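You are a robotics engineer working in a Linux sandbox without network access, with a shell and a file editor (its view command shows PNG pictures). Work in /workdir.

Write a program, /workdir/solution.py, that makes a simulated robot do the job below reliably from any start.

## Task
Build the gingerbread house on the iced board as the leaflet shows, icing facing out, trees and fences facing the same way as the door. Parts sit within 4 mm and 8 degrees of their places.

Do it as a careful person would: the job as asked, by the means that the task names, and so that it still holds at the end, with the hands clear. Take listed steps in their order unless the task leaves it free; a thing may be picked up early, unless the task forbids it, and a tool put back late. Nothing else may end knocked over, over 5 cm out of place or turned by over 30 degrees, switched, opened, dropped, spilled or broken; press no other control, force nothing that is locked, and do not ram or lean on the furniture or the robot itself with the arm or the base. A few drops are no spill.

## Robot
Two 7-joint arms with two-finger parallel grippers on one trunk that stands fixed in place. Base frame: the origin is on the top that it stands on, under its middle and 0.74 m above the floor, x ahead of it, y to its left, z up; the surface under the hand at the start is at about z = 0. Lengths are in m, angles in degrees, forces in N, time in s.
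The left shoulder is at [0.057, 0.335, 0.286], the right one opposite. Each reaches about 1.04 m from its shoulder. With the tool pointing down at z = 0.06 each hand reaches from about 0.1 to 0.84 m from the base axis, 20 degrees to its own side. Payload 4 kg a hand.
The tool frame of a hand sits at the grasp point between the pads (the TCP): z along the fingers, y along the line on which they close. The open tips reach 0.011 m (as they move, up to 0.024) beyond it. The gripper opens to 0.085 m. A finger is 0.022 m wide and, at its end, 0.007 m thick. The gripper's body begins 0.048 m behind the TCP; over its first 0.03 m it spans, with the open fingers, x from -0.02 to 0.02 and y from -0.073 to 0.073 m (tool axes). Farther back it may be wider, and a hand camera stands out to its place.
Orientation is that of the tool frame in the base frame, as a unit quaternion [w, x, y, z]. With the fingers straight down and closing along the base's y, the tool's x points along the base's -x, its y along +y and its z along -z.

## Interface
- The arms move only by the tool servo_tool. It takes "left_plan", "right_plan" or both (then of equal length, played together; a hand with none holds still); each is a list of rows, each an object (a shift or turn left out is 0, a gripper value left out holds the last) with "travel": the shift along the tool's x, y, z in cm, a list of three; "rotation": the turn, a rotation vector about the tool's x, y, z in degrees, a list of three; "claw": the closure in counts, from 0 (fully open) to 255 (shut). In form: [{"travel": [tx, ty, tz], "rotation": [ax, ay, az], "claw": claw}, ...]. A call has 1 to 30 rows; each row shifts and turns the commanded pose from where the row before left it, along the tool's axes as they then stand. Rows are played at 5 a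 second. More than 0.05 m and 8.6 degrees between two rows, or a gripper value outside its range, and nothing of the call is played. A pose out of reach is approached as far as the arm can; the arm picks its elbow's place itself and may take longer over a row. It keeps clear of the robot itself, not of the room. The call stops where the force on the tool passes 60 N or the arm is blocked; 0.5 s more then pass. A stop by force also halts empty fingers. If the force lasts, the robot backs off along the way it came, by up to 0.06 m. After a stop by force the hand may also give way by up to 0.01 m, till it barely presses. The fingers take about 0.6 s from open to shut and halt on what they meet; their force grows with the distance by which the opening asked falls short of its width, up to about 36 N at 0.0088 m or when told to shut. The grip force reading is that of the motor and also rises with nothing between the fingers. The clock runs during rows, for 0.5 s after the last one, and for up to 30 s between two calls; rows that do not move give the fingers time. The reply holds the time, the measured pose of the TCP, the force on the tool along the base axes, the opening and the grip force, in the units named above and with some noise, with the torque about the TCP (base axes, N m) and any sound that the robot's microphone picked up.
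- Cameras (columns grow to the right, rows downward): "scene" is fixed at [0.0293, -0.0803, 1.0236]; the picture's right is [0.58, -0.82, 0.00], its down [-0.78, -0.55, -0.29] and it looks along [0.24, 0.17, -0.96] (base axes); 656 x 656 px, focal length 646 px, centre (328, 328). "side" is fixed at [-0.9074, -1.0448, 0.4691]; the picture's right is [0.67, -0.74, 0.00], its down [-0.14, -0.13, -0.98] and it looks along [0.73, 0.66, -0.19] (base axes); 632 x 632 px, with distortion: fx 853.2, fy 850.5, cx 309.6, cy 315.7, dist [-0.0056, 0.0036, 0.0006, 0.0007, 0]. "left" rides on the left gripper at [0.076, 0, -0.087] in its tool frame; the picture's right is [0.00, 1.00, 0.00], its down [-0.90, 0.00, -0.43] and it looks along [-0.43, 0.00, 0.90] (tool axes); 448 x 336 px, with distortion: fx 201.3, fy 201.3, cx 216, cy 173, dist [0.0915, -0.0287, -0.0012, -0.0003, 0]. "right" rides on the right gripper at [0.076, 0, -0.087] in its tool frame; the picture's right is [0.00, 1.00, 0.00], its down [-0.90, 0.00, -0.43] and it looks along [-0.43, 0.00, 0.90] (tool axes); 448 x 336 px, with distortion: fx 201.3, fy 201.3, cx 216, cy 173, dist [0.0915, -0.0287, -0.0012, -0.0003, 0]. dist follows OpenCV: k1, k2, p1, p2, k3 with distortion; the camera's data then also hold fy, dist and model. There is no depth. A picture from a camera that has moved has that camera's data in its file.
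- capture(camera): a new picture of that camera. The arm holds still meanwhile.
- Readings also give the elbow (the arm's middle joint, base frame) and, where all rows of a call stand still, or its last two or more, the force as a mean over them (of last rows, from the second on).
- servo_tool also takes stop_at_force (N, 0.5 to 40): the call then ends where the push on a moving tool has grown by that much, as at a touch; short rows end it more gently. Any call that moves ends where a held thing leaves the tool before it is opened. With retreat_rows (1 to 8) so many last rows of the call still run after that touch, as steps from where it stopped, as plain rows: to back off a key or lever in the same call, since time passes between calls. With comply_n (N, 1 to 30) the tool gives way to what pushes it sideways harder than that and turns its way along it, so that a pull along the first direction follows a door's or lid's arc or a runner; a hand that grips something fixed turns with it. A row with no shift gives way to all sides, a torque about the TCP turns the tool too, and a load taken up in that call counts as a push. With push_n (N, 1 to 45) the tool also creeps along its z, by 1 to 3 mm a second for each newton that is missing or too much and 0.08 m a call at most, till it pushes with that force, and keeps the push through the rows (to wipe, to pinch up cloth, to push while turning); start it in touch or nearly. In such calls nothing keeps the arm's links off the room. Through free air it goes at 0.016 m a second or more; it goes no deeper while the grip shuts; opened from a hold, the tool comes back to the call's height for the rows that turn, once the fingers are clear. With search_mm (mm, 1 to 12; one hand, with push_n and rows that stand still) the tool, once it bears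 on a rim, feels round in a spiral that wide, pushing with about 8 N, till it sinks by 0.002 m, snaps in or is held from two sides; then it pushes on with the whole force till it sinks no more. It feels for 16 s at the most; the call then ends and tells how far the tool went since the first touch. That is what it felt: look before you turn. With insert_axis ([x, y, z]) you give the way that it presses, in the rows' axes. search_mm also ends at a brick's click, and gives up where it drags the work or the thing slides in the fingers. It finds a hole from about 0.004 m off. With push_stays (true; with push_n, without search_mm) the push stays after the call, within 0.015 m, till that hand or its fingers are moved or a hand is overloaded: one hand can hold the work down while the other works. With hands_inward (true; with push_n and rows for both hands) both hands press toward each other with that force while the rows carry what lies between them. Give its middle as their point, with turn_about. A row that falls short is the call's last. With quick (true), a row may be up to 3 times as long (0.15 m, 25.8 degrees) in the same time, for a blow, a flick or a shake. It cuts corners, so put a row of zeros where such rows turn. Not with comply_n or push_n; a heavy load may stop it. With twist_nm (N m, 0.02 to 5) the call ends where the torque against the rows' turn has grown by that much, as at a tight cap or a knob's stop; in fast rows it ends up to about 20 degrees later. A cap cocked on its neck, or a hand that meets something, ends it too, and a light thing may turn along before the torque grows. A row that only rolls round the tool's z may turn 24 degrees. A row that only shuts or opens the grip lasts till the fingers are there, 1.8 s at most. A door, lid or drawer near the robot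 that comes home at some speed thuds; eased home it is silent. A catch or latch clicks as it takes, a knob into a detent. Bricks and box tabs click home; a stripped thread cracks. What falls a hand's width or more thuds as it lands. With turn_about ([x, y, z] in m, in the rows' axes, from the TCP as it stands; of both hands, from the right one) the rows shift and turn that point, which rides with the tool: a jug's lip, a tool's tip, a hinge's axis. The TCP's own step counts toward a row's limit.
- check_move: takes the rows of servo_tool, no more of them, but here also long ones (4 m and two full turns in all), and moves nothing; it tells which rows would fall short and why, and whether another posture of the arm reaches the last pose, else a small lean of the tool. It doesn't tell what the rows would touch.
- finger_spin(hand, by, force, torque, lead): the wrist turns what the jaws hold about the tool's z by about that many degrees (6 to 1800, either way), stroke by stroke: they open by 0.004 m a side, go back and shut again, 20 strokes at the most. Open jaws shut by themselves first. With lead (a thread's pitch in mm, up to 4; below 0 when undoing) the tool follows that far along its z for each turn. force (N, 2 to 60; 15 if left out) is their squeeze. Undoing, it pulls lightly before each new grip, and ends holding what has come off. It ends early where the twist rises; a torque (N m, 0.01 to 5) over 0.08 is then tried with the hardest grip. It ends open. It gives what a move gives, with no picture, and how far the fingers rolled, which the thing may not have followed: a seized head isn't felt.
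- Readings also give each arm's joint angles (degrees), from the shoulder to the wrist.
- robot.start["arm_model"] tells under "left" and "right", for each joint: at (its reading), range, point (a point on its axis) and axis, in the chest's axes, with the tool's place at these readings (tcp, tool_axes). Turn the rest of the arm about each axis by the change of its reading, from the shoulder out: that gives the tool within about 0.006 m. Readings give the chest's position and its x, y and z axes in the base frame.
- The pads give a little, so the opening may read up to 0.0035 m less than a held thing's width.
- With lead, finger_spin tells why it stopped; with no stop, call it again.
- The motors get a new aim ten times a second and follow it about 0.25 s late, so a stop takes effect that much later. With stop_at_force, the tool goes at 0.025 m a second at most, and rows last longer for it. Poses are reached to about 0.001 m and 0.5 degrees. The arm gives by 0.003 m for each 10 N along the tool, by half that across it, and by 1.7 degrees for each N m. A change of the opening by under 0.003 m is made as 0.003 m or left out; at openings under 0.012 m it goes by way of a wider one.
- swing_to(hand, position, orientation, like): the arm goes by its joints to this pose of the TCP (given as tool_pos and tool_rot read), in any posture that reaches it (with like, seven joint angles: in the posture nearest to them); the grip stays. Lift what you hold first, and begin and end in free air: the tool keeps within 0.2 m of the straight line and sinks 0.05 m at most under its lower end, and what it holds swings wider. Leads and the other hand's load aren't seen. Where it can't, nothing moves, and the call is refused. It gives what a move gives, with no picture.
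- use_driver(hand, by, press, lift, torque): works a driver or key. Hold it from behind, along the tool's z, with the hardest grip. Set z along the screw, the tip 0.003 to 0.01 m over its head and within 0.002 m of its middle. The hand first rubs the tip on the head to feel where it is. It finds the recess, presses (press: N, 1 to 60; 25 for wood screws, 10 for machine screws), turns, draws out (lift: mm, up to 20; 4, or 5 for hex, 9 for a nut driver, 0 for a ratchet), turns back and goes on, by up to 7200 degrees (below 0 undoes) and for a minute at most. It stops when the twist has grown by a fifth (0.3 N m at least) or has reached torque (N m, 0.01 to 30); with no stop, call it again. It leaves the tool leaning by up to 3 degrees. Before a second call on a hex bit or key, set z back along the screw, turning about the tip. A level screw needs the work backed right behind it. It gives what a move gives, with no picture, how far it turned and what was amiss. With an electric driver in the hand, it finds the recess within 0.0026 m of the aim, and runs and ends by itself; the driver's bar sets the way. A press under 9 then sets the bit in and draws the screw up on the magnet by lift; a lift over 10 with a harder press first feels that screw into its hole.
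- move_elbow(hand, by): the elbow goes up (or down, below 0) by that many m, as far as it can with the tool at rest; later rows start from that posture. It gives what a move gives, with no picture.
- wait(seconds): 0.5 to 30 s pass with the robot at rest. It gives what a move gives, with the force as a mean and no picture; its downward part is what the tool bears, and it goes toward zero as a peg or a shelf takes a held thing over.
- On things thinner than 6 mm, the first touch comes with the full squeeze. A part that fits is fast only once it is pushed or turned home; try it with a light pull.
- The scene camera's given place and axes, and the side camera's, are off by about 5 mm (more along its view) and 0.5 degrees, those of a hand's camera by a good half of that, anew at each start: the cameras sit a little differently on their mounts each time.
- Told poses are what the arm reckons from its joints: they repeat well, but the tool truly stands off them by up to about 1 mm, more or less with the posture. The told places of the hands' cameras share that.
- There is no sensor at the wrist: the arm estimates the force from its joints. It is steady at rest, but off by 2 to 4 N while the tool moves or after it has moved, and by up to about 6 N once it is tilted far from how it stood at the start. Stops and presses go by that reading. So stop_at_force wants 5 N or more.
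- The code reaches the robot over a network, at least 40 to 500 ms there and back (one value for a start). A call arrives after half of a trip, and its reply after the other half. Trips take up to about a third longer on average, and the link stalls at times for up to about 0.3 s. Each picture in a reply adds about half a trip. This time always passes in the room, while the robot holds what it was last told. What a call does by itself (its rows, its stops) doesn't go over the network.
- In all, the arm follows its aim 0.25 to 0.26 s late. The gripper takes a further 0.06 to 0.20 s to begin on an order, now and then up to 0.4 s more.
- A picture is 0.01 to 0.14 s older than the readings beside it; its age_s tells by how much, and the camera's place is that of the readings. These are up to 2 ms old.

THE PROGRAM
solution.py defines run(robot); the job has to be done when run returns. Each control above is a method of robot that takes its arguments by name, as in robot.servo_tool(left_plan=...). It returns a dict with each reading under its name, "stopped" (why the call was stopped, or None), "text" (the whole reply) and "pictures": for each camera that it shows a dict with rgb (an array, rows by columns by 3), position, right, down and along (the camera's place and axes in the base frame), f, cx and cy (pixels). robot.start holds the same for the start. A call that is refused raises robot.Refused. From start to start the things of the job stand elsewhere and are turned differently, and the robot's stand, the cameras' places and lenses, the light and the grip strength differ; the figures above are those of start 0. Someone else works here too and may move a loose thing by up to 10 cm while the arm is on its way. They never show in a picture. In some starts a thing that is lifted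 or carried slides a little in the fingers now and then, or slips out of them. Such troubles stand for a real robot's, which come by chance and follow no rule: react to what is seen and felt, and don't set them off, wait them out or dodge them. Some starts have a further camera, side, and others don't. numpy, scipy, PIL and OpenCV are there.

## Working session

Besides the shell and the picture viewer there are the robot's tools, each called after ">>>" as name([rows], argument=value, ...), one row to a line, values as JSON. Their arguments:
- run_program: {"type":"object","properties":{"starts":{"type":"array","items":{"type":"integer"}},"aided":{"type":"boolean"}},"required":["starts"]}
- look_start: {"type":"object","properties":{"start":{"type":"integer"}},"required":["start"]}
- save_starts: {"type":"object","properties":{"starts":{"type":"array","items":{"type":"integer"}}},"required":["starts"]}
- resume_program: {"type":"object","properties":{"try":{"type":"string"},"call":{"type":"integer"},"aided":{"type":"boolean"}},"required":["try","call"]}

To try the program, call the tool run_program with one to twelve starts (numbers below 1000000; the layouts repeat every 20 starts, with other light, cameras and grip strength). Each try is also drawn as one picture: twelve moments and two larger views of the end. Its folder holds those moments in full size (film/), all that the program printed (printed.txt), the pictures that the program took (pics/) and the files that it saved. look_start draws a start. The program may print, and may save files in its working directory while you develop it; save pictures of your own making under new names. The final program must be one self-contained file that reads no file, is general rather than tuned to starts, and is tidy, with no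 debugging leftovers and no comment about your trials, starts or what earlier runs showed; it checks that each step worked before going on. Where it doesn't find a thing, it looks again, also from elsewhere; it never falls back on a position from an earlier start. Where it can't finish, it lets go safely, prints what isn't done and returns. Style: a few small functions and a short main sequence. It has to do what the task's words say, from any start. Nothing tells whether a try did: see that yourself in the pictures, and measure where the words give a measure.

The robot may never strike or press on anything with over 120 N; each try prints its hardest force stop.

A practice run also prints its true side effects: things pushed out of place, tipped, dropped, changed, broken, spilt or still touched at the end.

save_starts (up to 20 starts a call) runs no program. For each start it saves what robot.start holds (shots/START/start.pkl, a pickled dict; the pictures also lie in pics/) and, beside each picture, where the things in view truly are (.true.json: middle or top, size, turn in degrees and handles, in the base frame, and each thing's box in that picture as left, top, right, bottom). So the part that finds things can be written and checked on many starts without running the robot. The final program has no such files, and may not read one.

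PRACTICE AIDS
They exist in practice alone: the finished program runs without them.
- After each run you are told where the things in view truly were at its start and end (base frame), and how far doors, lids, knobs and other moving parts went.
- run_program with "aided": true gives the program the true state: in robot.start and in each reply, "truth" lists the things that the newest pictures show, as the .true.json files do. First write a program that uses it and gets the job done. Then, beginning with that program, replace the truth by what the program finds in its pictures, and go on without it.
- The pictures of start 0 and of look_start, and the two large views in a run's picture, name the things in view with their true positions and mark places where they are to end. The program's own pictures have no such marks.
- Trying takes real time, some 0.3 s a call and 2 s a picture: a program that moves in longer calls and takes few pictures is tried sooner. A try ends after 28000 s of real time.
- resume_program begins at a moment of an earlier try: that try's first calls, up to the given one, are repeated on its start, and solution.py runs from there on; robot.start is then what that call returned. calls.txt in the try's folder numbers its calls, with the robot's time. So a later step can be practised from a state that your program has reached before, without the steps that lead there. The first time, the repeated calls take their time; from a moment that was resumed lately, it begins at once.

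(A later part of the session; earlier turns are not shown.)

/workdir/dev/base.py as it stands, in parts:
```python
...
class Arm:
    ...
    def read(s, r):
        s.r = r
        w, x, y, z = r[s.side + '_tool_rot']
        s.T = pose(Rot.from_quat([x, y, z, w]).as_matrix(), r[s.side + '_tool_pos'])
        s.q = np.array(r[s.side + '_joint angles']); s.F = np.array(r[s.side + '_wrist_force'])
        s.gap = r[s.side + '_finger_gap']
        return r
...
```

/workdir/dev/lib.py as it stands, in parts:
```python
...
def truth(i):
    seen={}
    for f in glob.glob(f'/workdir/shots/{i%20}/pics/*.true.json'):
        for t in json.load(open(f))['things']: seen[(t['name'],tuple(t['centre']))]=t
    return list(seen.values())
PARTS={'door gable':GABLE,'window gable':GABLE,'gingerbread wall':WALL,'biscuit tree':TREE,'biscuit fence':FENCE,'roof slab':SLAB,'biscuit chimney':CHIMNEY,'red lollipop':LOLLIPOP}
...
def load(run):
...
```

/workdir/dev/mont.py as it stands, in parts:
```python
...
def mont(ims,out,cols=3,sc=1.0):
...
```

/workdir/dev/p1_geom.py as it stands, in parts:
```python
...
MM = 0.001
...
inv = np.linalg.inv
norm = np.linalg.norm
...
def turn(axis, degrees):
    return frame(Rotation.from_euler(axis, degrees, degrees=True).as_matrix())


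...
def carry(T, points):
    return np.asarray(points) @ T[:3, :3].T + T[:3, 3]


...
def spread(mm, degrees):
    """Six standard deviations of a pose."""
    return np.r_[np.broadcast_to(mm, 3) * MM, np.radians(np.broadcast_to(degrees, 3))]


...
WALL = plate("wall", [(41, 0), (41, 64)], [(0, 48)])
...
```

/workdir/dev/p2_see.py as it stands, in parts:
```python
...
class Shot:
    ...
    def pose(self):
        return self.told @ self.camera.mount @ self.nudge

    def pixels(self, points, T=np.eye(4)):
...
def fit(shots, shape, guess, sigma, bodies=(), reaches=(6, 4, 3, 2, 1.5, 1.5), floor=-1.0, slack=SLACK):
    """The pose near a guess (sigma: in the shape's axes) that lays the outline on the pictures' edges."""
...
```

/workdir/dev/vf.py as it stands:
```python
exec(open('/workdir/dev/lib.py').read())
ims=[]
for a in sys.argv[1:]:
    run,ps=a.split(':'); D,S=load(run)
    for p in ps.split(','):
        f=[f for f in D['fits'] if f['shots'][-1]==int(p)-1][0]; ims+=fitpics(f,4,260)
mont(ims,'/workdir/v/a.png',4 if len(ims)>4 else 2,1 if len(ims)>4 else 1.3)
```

View /workdir/v/a.png

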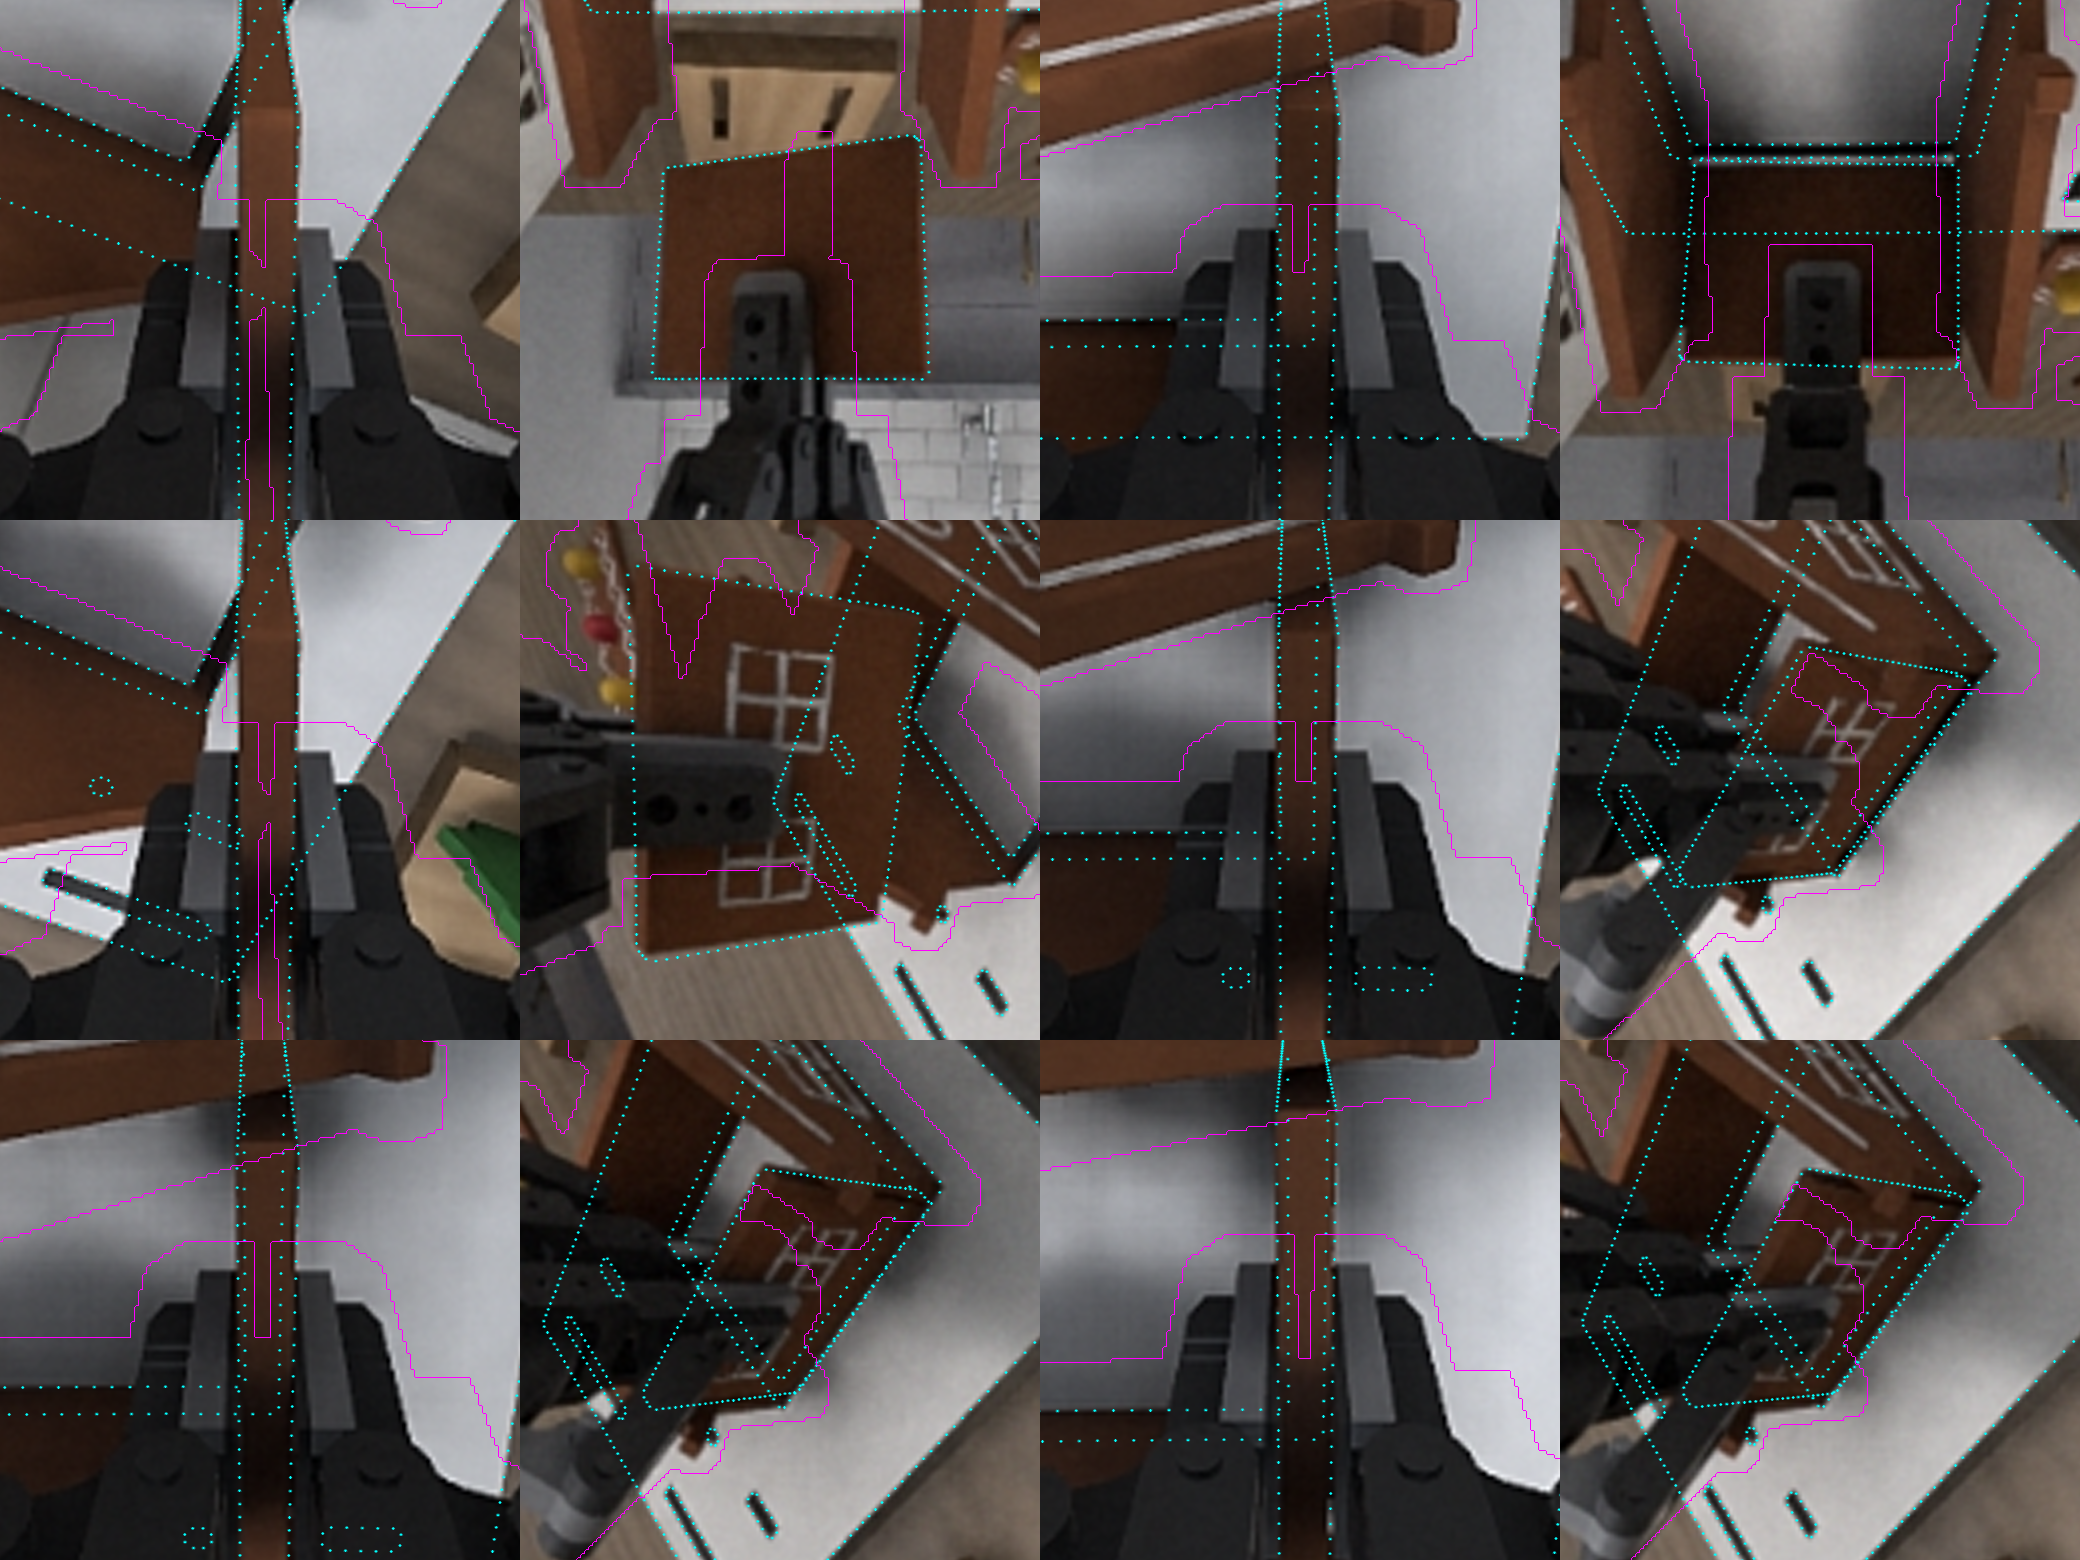

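```bash
cd /workdir/dev; cat > t20.py <<'E'
exec(open('/workdir/dev/lib.py').read())
for i in range(20):
    T=truth(i); b=[t for t in T if t['name']=='iced board'][0]; l=[t for t in T if t['name']=='gingerbread leaflet'][0]
    print(i,np.round(b['centre'][:2],2),round(b['yaw']),'leaf',np.round(l['centre'][:2],2),round(l['yaw']), ' '.join('%s(%.2f,%.2f)'%(t['name'].split()[-1][:2],*t['centre'][:2]) for t in T if t['name'] in PARTS and t['name'].split()[-1] in('lollipop','chimney')))
E
python t20.py; grep -v ' board ' ../runs/020_start3/say.txt | sed -n '/STEP lolli/,$p' | cut -c1-170 | head -60
```

```text
0 [0.35 0.01] -93 leaf [0.63 0.02] -90 lo(0.18,-0.10) ch(0.49,-0.17)
1 [ 0.24 -0.14] -88 leaf [ 0.53 -0.13] -90 lo(0.39,-0.33) ch(0.40,-0.40)
2 [ 0.23 -0.13] -97 leaf [ 0.52 -0.12] -92 lo(0.43,-0.38) ch(0.06,-0.20)
3 [ 0.36 -0.03] -92 leaf [ 0.63 -0.03] -90 lo(0.54,-0.38) ch(0.23,-0.24)
4 [ 0.39 -0.03] -85 leaf [ 0.63 -0.03] -90 lo(0.51,-0.33) ch(0.18,-0.33)
5 [ 0.36 -0.03] -90 leaf [ 0.63 -0.03] -90 lo(0.49,-0.24) ch(0.20,-0.15)
6 [ 0.4  -0.02] -88 leaf [0.63 0.01] -90 lo(0.52,-0.37) ch(0.22,-0.21)
7 [0.35 0.03] -88 leaf [0.58 0.07] -91 lo(0.11,-0.09) ch(0.14,-0.24)
8 [ 0.36 -0.12] -89 leaf [ 0.62 -0.17] -91 lo(0.20,-0.31) ch(0.48,-0.28)
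9 [ 0.39 -0.13] -91 leaf [ 0.63 -0.13] -90 lo(0.20,-0.16) ch(0.13,-0.18)
 824 #547 p174 STEP lollipop
 835 #554 p175   refit lollipop [ 0.7 -0.6 -1.1] ypr [ 0. -0. -0.] 66/66 err [ 0.6  0.4 -0.4] tilt 82
 835 #554 p175   plan right cost 5.6 tilt 22 [47.6  0.  45.4] ypr [-180.  -60. -180.] [ 10.  33.  13. 125.  -7.   2. -12.] [ 89.  49.   0. 112.  53.  70.  18.]
 848 #559 p176   refit lollipop [ 0.8 -0.4 -0.2] ypr [ 0.   0.  -0.3] 66/66 err [ 0.2  0.4 -0.7] tilt 82
 850 #560 p176     [around] [-0.1  0.1 -0.2] ypr [ 0.1 -0.2  0.2] F=[0.3, 0.7, 1.5] gap=37.7 grip=0.1
 852 #561 p176     [shut] [-0.  -0.  -0.4] ypr [ 0.1 -0.1  0.2] F=[0.1, 0.6, 1.2] gap=21.8 grip=8.5
 853 #562 p176     [lifted] [ 0.5 -0.1  0.3] ypr [ 0.1 -0.1  0.2] F=[-0.9, 0.2, 1.9] gap=21.8 grip=9.2
 863 #565 p176     [entry] [-0.4  0.1  0.3] ypr [-0.2 -0.1  0. ] F=[-0.6, -0.6, 2.9] gap=21.8 grip=9.0
 872 #568 p176   watch doubt 1.26 best 1.15 [0.   0.17 0.14]
 872 #570 p178   regard lollipop [-1.6  0.5  0.1] ypr [-0.1  0.7  0.8] 61/86 err [-2.   1.4  0.1] tilt 4
 872 #570 p178     at [ 0.   0.2 40.4] ypr [0.1 0.5 0.6] F [-0.6, -0.6, 2.9] grip 9.0
 874 #573 p180   regard lollipop [-0.6 -0.1  0.6] ypr [-0.1  0.9 -0. ] 63/80 err [-2.1  0.7 -0. ] tilt 5
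 874 #573 p180     at [-0.8  0.4 18.4] ypr [-0.   1.1  0. ] F [-0.4, -1.1, 2.1] grip 8.8
 877 #577 p180     [poised] [-0.7  0.5 -0.2] ypr [-0.1  0.1  0.1] F=[-0.7, -1.0, 0.7] gap=21.8 grip=8.5
 879 #578 p180   !! right stopped in row 4 (right hand): the force on the tool changed by as much as was asked; the commanded pose now lies on the row's line, as far alon
 879 #578 p180     [in] [ 0. -0. -0.] ypr [-0.  0. -0.] F=[-0.8, -0.9, 2.5] gap=21.8 grip=8.3
 879 #580 p182   regard lollipop [-0.6  0.2 -0.4] ypr [-0.1  0.8  0.3] 55/69 err [-1.9  0.6 -0.4] tilt 5
 879 #580 p182     at [-0.2  0.4 11. ] ypr [-0.1  0.9  0.1] F [-0.8, -0.9, 2.5] grip 8.3
 879 #580 p182   MISSED
 880 #583 p184   regard lollipop [-0.4 -0.  -0. ] ypr [-0.1  0.6 -0.2] 68/80 err [-2.3  1.6 -0.4] tilt 7
 880 #583 p184     at [-0.3 -0.1 18.1] ypr [-0.2  0.3 -0.3] F [-1.2, -0.5, 1.4] grip 8.1
 883 #587 p184     [poised] [-0.4  0.1 -0.1] ypr [ 0.  -0.2 -0.3] F=[-1.1, -0.1, 1.1] gap=21.8 grip=8.7
 885 #588 p184   !! right stopped in row 3 (right hand): the force on the tool changed by as much as was asked; the commanded pose now lies on the row's line, as far alon
 885 #588 p184     [in] [ 0.  0. -0.] ypr [0. 0. 0.] F=[-1.2, -0.1, 1.8] gap=21.8 grip=8.8
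 885 #590 p186   regard lollipop [-0.4 -0.3 -0.3] ypr [-0.1  0.4 -0.2] 55/68 err [-1.6  1.2 -0.7] tilt 7
 885 #590 p186     at [ 0.8  0.3 10.8] ypr [-0.1 -0.1 -0.1] F [-1.2, -0.1, 1.8] grip 8.8
 885 #590 p186   MISSED
 886 #593 p188   regard lollipop [0.4 0.1 0.5] ypr [-0.1  0.2  0.2] 60/80 err [-1.9  0.7 -0.2] tilt 6
 886 #593 p188     at [-1.2  0.  18.4] ypr [-0.   0.6  0.2] F [-0.8, -0.1, 0.8] grip 8.7
 890 #597 p188     [poised] [ 1.  -0.8 -0.7] ypr [ 0.3  0.1 -0. ] F=[-1.1, -0.2, 0.5] gap=21.8 grip=8.7
 891 #598 p188   !! right stopped in row 4 (right hand): the force on the tool changed by as much as was asked; the commanded pose now lies on the row's line, as far alon
 891 #598 p188     [in] [0. 0. 0.] ypr [-0.  0.  0.] F=[-1.1, -0.3, 1.6] gap=21.8 grip=8.6
 891 #600 p190   regard lollipop [-0.2  0.1 -0.3] ypr [-0.1  0.  -0. ] 56/68 err [-1.1  0.9 -0.6] tilt 6
 891 #600 p190     at [ 0.8  0.9 11. ] ypr [-0.4 -0.2  0.1] F [-1.1, -0.3, 1.6] grip 8.6
 891 #600 p190   MISSED
 893 #603 p192   regard lollipop [ 0.  -0.3  0.1] ypr [-0.1 -0.2 -0.2] 62/80 err [-1.5  0.5 -0.7] tilt 6
 893 #603 p192     at [-0.5 -0.2 17.9] ypr [ 0.3  0.3 -0.4] F [-1.7, -0.2, 0.8] grip 8.7
 896 #607 p192     [poised] [ 0.6 -0.2  0.4] ypr [-0.4  0.3 -0. ] F=[-1.4, -1.0, 1.6] gap=21.8 grip=9.0
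 898 #608 p192   !! right stopped in row 3 (right hand): the force on the tool changed by as much as was asked; the commanded pose now lies on the row's line, as far alon
 898 #608 p192     [in] [0. 0. 0.] ypr [-0.  0. -0.] F=[-0.6, -0.2, 1.8] gap=21.8 grip=7.8
 898 #610 p194   regard lollipop [ 0.8 -0.3 -0.3] ypr [-0.1 -0.7 -0.4] 48/68 err [-1.1  0.3 -0.7] tilt 6
 898 #610 p194     at [ 0.8 -1.2 11. ] ypr [ 0.  -0.3 -0.7] F [-0.6, -0.2, 1.8] grip 7.8
 898 #610 p194   MISSED
 899 #613 p196   regard lollipop [-0.4  0.2 -0.1] ypr [-0.1  0.1  0.1] 57/81 err [-1.7  0.3 -0.6] tilt 5
 899 #613 p196     at [-0.4 -0.4 18. ] ypr [-0.1  0.2 -0.1] F [-0.9, -1.6, 1.6] grip 8.6
 902 #617 p196     [poised] [ 0.3 -0.2  0. ] ypr [-0.1  0.3  0.1] F=[-1.1, -1.5, 2.8] gap=21.8 grip=8.9
 904 #618 p196   !! right stopped in row 4 (right hand): the force on the tool changed by as much as was asked; the commanded pose now lies on the row's line, as far alon
 904 #618 p196     [in] [-0.  0.  0.] ypr [ 0.  0. -0.] F=[-1.6, -1.6, 3.0] gap=21.8 grip=8.3
 904 #620 p198   regard lollipop [-1.1 -0.   0.4] ypr [-0.1  1.1  0.1] 62/69 err [-1.3  0.2 -0.7] tilt 5
 904 #620 p198     at [ 0.4 -0.6 11.1] ypr [-0.2  1.3 -0. ] F [-1.6, -1.6, 3.0] grip 8.3
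 904 #620 p198   MISSED
 906 #623 p200   regard lollipop [-1.   0.1  0.1] ypr [-0.1  1.   0. ] 74/80 err [-2.2  0.5 -1. ] tilt 6
 906 #623 p200     at [-0.8  0.3 18.7] ypr [-0.2  0.8  0.2] F [-0.8, -1.4, 2.4] grip 9.3
 909 #627 p200     [poised] [-0.  -0.3 -0.9] ypr [ 0.1 -0.   0.1] F=[-0.4, -1.3, 2.1] gap=21.8 grip=8.8
 911 #628 p200   !! right stopped in row 4 (right hand): the force on the tool changed by as much as was asked; the commanded pose now lies on the row's line, as far alon
 911 #628 p200     [in] [-0.  0.  0.] ypr [-0.  0.  0.] F=[-0.8, -1.8, 2.6] gap=21.8 grip=9.2
 911 #630 p202   regard lollipop [-0.8 -0.2 -0.2] ypr [-0.1  0.5 -0.2] 55/68 err [-2.6  1.  -0.9] tilt 7
 911 #630 p202     at [-1.4 -0.2 10.9] ypr [-0.3  0.2 -0. ] F [-0.8, -1.8, 2.6] grip 9.2
 911 #630 p202   MISSED
 912 #633 p204   regard lollipop [ 0.3  0.2 -0. ] ypr [-0.1  0.1  0.1] 73/80 err [-2.3  1.2 -0.5] tilt 7Traceback (most recent call last):
  File "/workdir/dev/t20.py", line 3, in <module>
    T=truth(i); b=[t for t in T if t['name']=='iced board'][0]; l=[t for t in T if t['name']=='gingerbread leaflet'][0]
                                                                  ~~~~~~~~~~~~~~~~~~~~~~~~~~~~~~~~~~~~~~~~~~~~~~~~~~^^^
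IndexError: list index out of range
```

```bash
cd /workdir/dev; ls ../shots; ls ../shots/10/pics; python vf.py 020_start3:178,180,182,184
```

```text
0
1
10
11
12
13
14
15
16
17
18
19
2
3
4
5
6
7
8
9
000_left.json
000_left.png
000_left.true.json
000_right.json
000_right.png
000_right.true.json
000_scene.json
000_scene.png
000_scene.true.json
000_side.json
000_side.png
000_side.true.json
```

View /workdir/v/a.png

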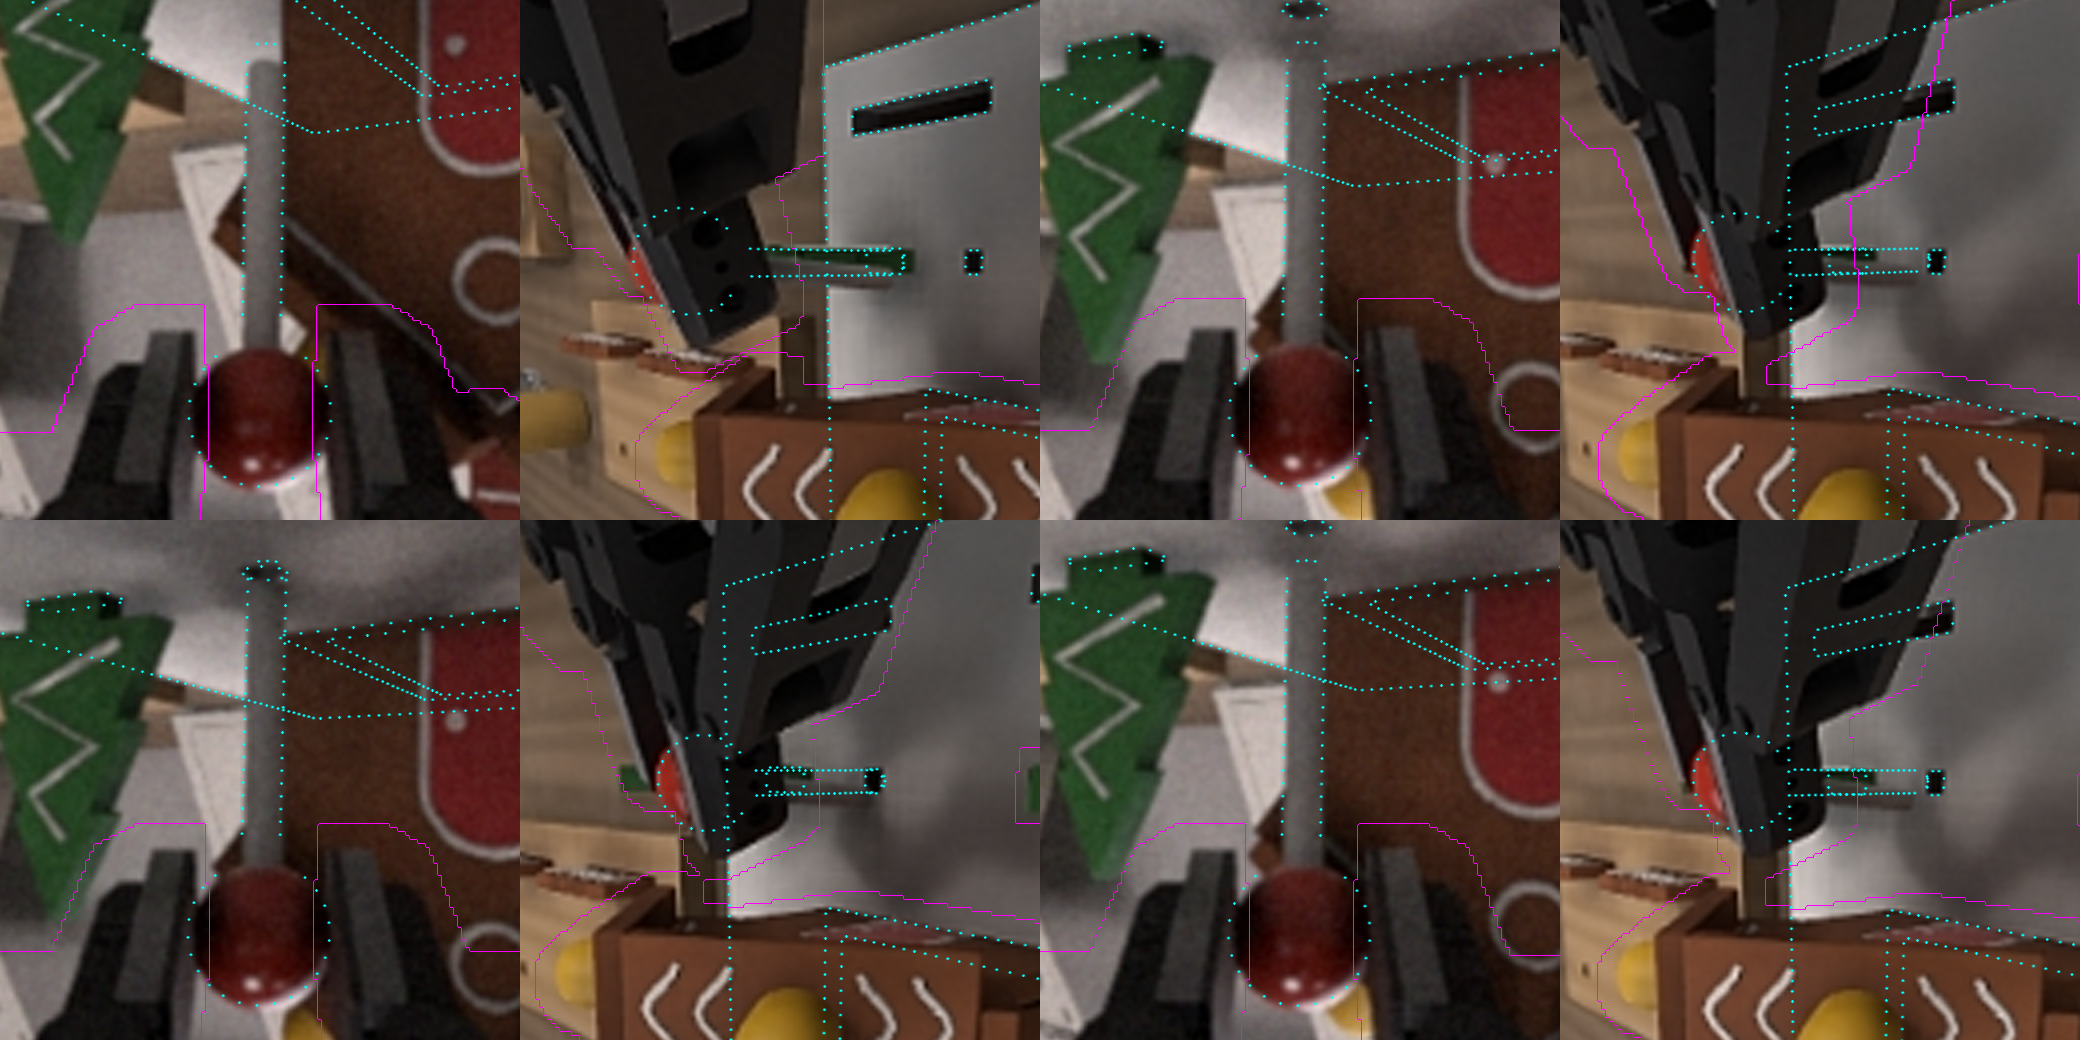

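```bash
cd /workdir/dev; cat > t20.py <<'E'
exec(open('/workdir/dev/lib.py').read())
for i in range(20):
    T=truth(i); b=[t for t in T if t['name']=='iced board'][0]; l=[t for t in T if 'leaflet' in t['name']]
    print(i,np.round(b['centre'][:2],2),round(b['yaw']),len([t for t in T if t['name'] in PARTS]),[(t['name'][:4],np.round(t['centre'][:2],2).tolist()) for t in l], ' '.join('%s(%.2f,%.2f)'%(t['name'].split()[-1][:2],*t['centre'][:2]) for t in T if t['name'] in PARTS and t['name'].split()[-1] in('lollipop','chimney')))
E
python t20.py; cat t9.py; grep cpu ../runs/020*/say.txt; grep -h 'regard lolli' ../runs/01[5-9]*/printed.txt ../runs/01[5-9]*/say.txt ../runs/020_start6/say.txt 2>/dev/null| cut -c1-140 | head -20
```

```text
0 [0.35 0.01] -93 12 [('ging', [0.63, 0.02])] lo(0.18,-0.10) ch(0.49,-0.17)
1 [ 0.24 -0.14] -88 12 [('ging', [0.53, -0.13])] lo(0.39,-0.33) ch(0.40,-0.40)
2 [ 0.23 -0.13] -97 12 [('ging', [0.52, -0.12])] lo(0.43,-0.38) ch(0.06,-0.20)
3 [ 0.36 -0.03] -92 12 [('ging', [0.63, -0.03])] lo(0.54,-0.38) ch(0.23,-0.24)
4 [ 0.39 -0.03] -85 12 [('ging', [0.63, -0.03])] lo(0.51,-0.33) ch(0.18,-0.33)
5 [ 0.36 -0.03] -90 12 [('ging', [0.63, -0.03])] lo(0.49,-0.24) ch(0.20,-0.15)
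6 [ 0.4  -0.02] -88 12 [('ging', [0.63, 0.01])] lo(0.52,-0.37) ch(0.22,-0.21)
7 [0.35 0.03] -88 12 [('ging', [0.58, 0.07])] lo(0.11,-0.09) ch(0.14,-0.24)
8 [ 0.36 -0.12] -89 12 [('ging', [0.62, -0.17])] lo(0.20,-0.31) ch(0.48,-0.28)
9 [ 0.39 -0.13] -91 12 [('ging', [0.63, -0.13])] lo(0.20,-0.16) ch(0.13,-0.18)
10 [0.4  0.02] -90 12 [] lo(0.35,-0.36) ch(0.47,-0.34)
11 [0.34 0.02] -94 12 [('ging', [0.62, 0.04])] lo(0.42,-0.21) ch(0.10,-0.05)
12 [0.29 0.12] -85 12 [('ging', [0.55, 0.07])] lo(0.09,-0.00) ch(0.14,-0.14)
13 [ 0.33 -0.03] -85 12 [] lo(0.17,-0.18) ch(0.21,-0.35)
14 [0.33 0.03] -91 12 [('ging', [0.58, -0.07])] lo(0.10,-0.15) ch(0.12,0.09)
15 [ 0.34 -0.08] -84 12 [('ging', [0.58, -0.08])] lo(0.41,-0.28) ch(0.19,-0.31)
16 [ 0.39 -0.04] -91 12 [('ging', [0.63, -0.05])] lo(0.31,-0.32) ch(0.20,-0.22)
17 [ 0.36 -0.04] 90 12 [('ging', [0.6, 0.01])] lo(0.19,-0.07) ch(0.42,-0.34)
18 [ 0.39 -0.13] -98 12 [('ging', [0.63, -0.12])] lo(0.29,-0.36) ch(0.18,-0.31)
19 [ 0.4  -0.04] -89 12 [('ging', [0.63, -0.03])] lo(0.24,-0.38) ch(0.17,-0.20)
exec(open('lib.py').read())
for i in map(int,sys.argv[1:]):
    room,arms=truth_room(i); out='%2d'%i; t0=time.time()
    for step in leaflet_steps():
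        cands=[p for p in room.loose if p.shape is step.part and p.door==step.door]
        res=[(next(plans(arms,step,p),None),p) for p in cands]
        best=min(res,key=lambda r:r[0].cost if r[0] else 99)
        o=' %s:'%step.part.name[:2]
        o+='/'.join('%s%.1f'%(r.arm.side[0],r.cost) if r else 'XX' for r,_ in res)
        piece=best[1]
        if not best[0]:
            t=time.time(); d=detour(arms,step,piece); o+='(%s %.0fs)'%(d and (room.board.pose@d.seat)[:2,3],time.time()-t)
        room.loose.remove(piece)
        piece.pose=room.board.pose@step.seat; room.built.append(piece); out+=o
    print(out,'%.0fs'%(time.time()-t0),flush=True)
../runs/020_start1/say.txt: 689 #325 p121 cpu 76
../runs/020_start2/say.txt:1238 #558 p162 cpu 136
../runs/020_start3/say.txt: 955 #678 p218 cpu 109
../runs/020_start6/say.txt:1424 #660 p194 cpu 248
 750 #446 p118   regard lollipop [-0.2 -0.3  2.1] ypr [-0.  -0.8 -0.3] 36/81 err [-0.6  0.3  0.4] tilt 0
 753 #449 p120   regard lollipop [-0.1  0.1 -0.6] ypr [-0.   0.   0.2] 31/77 err [-0.7  0.1  0.3] tilt 1
 757 #454 p122   regard lollipop [ 0.3 -0.1 -0.1] ypr [-0.   0.7 -0. ] 23/57 err [-0.  -0.7  0.7] tilt 0
 759 #457 p124   regard lollipop [ 0.3  0.1 -0.2] ypr [-0.  -0.1  0.2] 18/39 err [0.3 0.1 0.8] tilt 0
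 762 #461 p126   regard lollipop [-0.7 -0.7  0.2] ypr [ 0.1  0.  -0.4] 39/82 err [-0.5  0.1  1.1] tilt 0
 886 #478 p126   regard lollipop [-0.4  1.2 -0.1] ypr [0.1 0.4 0.8] 44/84 err [ 1.3 -0.2 -0.6] tilt 1
 889 #481 p128   regard lollipop [-0.3  1.3  0.9] ypr [ 0.  -0.4  1.9] 33/81 err [ 0.3  0.6 -0.4] tilt 1
 896 #488 p130   regard lollipop [-6.7  0.9  1.5] ypr [0.3 1.7 1.3] 27/65 err [-4.3  3.8 -1.6] tilt 3
 898 #491 p132   regard lollipop [-1.5  1.7  0.9] ypr [0.2 2.  2.2] 29/81 err [-4.2  3.4 -1.9] tilt 4
 905 #498 p134   regard lollipop [-0.2  0.3  0.6] ypr [ 0.2 -1.6  0.8] 21/59 err [-4.7  4.3 -2.6] tilt 8
1128 #497 p142   regard lollipop [ 0.3  0.  -0.7] ypr [-0.1 -0.8  0.2] 76/79 err [-0.6 -0.1  0.5] tilt 0
1132 #500 p144   regard lollipop [-1.1 -0.6  0.6] ypr [-0.   0.5 -0.4] 69/76 err [-0.9  0.2  0.8] tilt 0
1139 #507 p146   regard lollipop [ 0.4  0.2 -0.2] ypr [-0.  -0.3  0.3] 57/63 err [-1.1  0.1  1. ] tilt 1
1142 #510 p148   regard lollipop [-1.6 -0.3  0.2] ypr [-0.   1.7 -0.4] 68/73 err [-1.3 -0.2  0.8] tilt 1
1150 #517 p150   regard lollipop [-0.4 -0.  -0.4] ypr [0.  0.1 0.2] 49/56 err [-1.3  0.   0.7] tilt 1
1153 #520 p152   regard lollipop [0.2 0.3 0.2] ypr [-0.1  0.4  0.7] 38/41 err [-0.9 -0.4  1. ] tilt 1
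1158 #524 p154   regard lollipop [ 0.3 -0.9 -0.9] ypr [ 0.3 -1.5 -1.8] 80/88 err [-1.3  0.1  1.1] tilt 0
```

```bash
cd /workdir/dev; cat > t21.py <<'E'
exec(open('/workdir/dev/lib.py').read())
ims=[]; acc=[]
X,Z=np.meshgrid(np.arange(-45,45,.125),np.arange(68,-4,-.125))
P=np.stack([X,0*X-3.8,Z],-1)*MM
for run in ('017_start0','020_start2','020_start3','020_start6','017_start5'):
    try: D,S=load(run)
    except Exception as e: print(run,e); continue
    for f in D['fits']:
        if f['part'] is WALL:
            s=f['S'][1]; eye=carry(inv(f['pose']),s.pose[:3,3])
            met=fit([s],WALL,f['pose'],spread(1,1),f['pieces'])
            if eye[1]<-0.08 and met.met>50:
                px=s.pixels(P,met.pose).astype(np.float32); im=cv2.remap(s.rgb,px,None,cv2.INTER_CUBIC).clip(0,255).astype(np.uint8)
                for x in range(-40,41,10): cv2.line(im,(int((x+45)*8),0),(int((x+45)*8),12),(0,255,255))
                for z in range(0,65,10): cv2.line(im,(0,int((68-z)*8)),(12,int((68-z)*8)),(0,255,255))
                ims.append(im); print(run,f['shots'],eye,met.met,met.due)
    for k,s in enumerate(S[:-1]):
        for b in S[k+1].room:
            if b.shape is WALL and s.tag!='scene':
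                eye=carry(inv(b.pose),s.pose[:3,3])
                if abs(eye[1])>.12 and norm(eye)<.3 and abs(eye[0])<.1:
                    met=fit([s],WALL,b.pose,spread([4,1,1],[1,1,3]),[o for o in S[k+1].room if o is not b],floor=.021)
                    if met.met>60 and met.share>.85:
                        T=met.pose@turn('z',0 if eye[1]<0 else 180)
                        im=cv2.remap(s.rgb,s.pixels(P,T).astype(np.float32),None,cv2.INTER_CUBIC).clip(0,255)
                        g=im.min(2); g=g-np.median(g[100:400,100:600])
                        if g[100:400,100:600].std()>12: acc.append(im); print(' rack',run,k,met.met,met.due)
m=np.median(acc,0).astype(np.uint8); np.save('wall.npy',m)
for x in range(-40,41,10): cv2.line(m,(int((x+45)*8),0),(int((x+45)*8),12),(0,255,255))
for z in range(0,65,10): cv2.line(m,(0,int((68-z)*8)),(12,int((68-z)*8)),(0,255,255))
mont([m]+ims[:3],'/workdir/v/a.png',2,1)
E
python t21.py
```

```text
017_start0 [56, 57] [-0.03 -0.23  0.07] 66 67
 rack 020_start3 42 70 79
017_start5 [44, 45] [-0.1  -0.2   0.07] 62 64
 rack 017_start5 42 67 76
```

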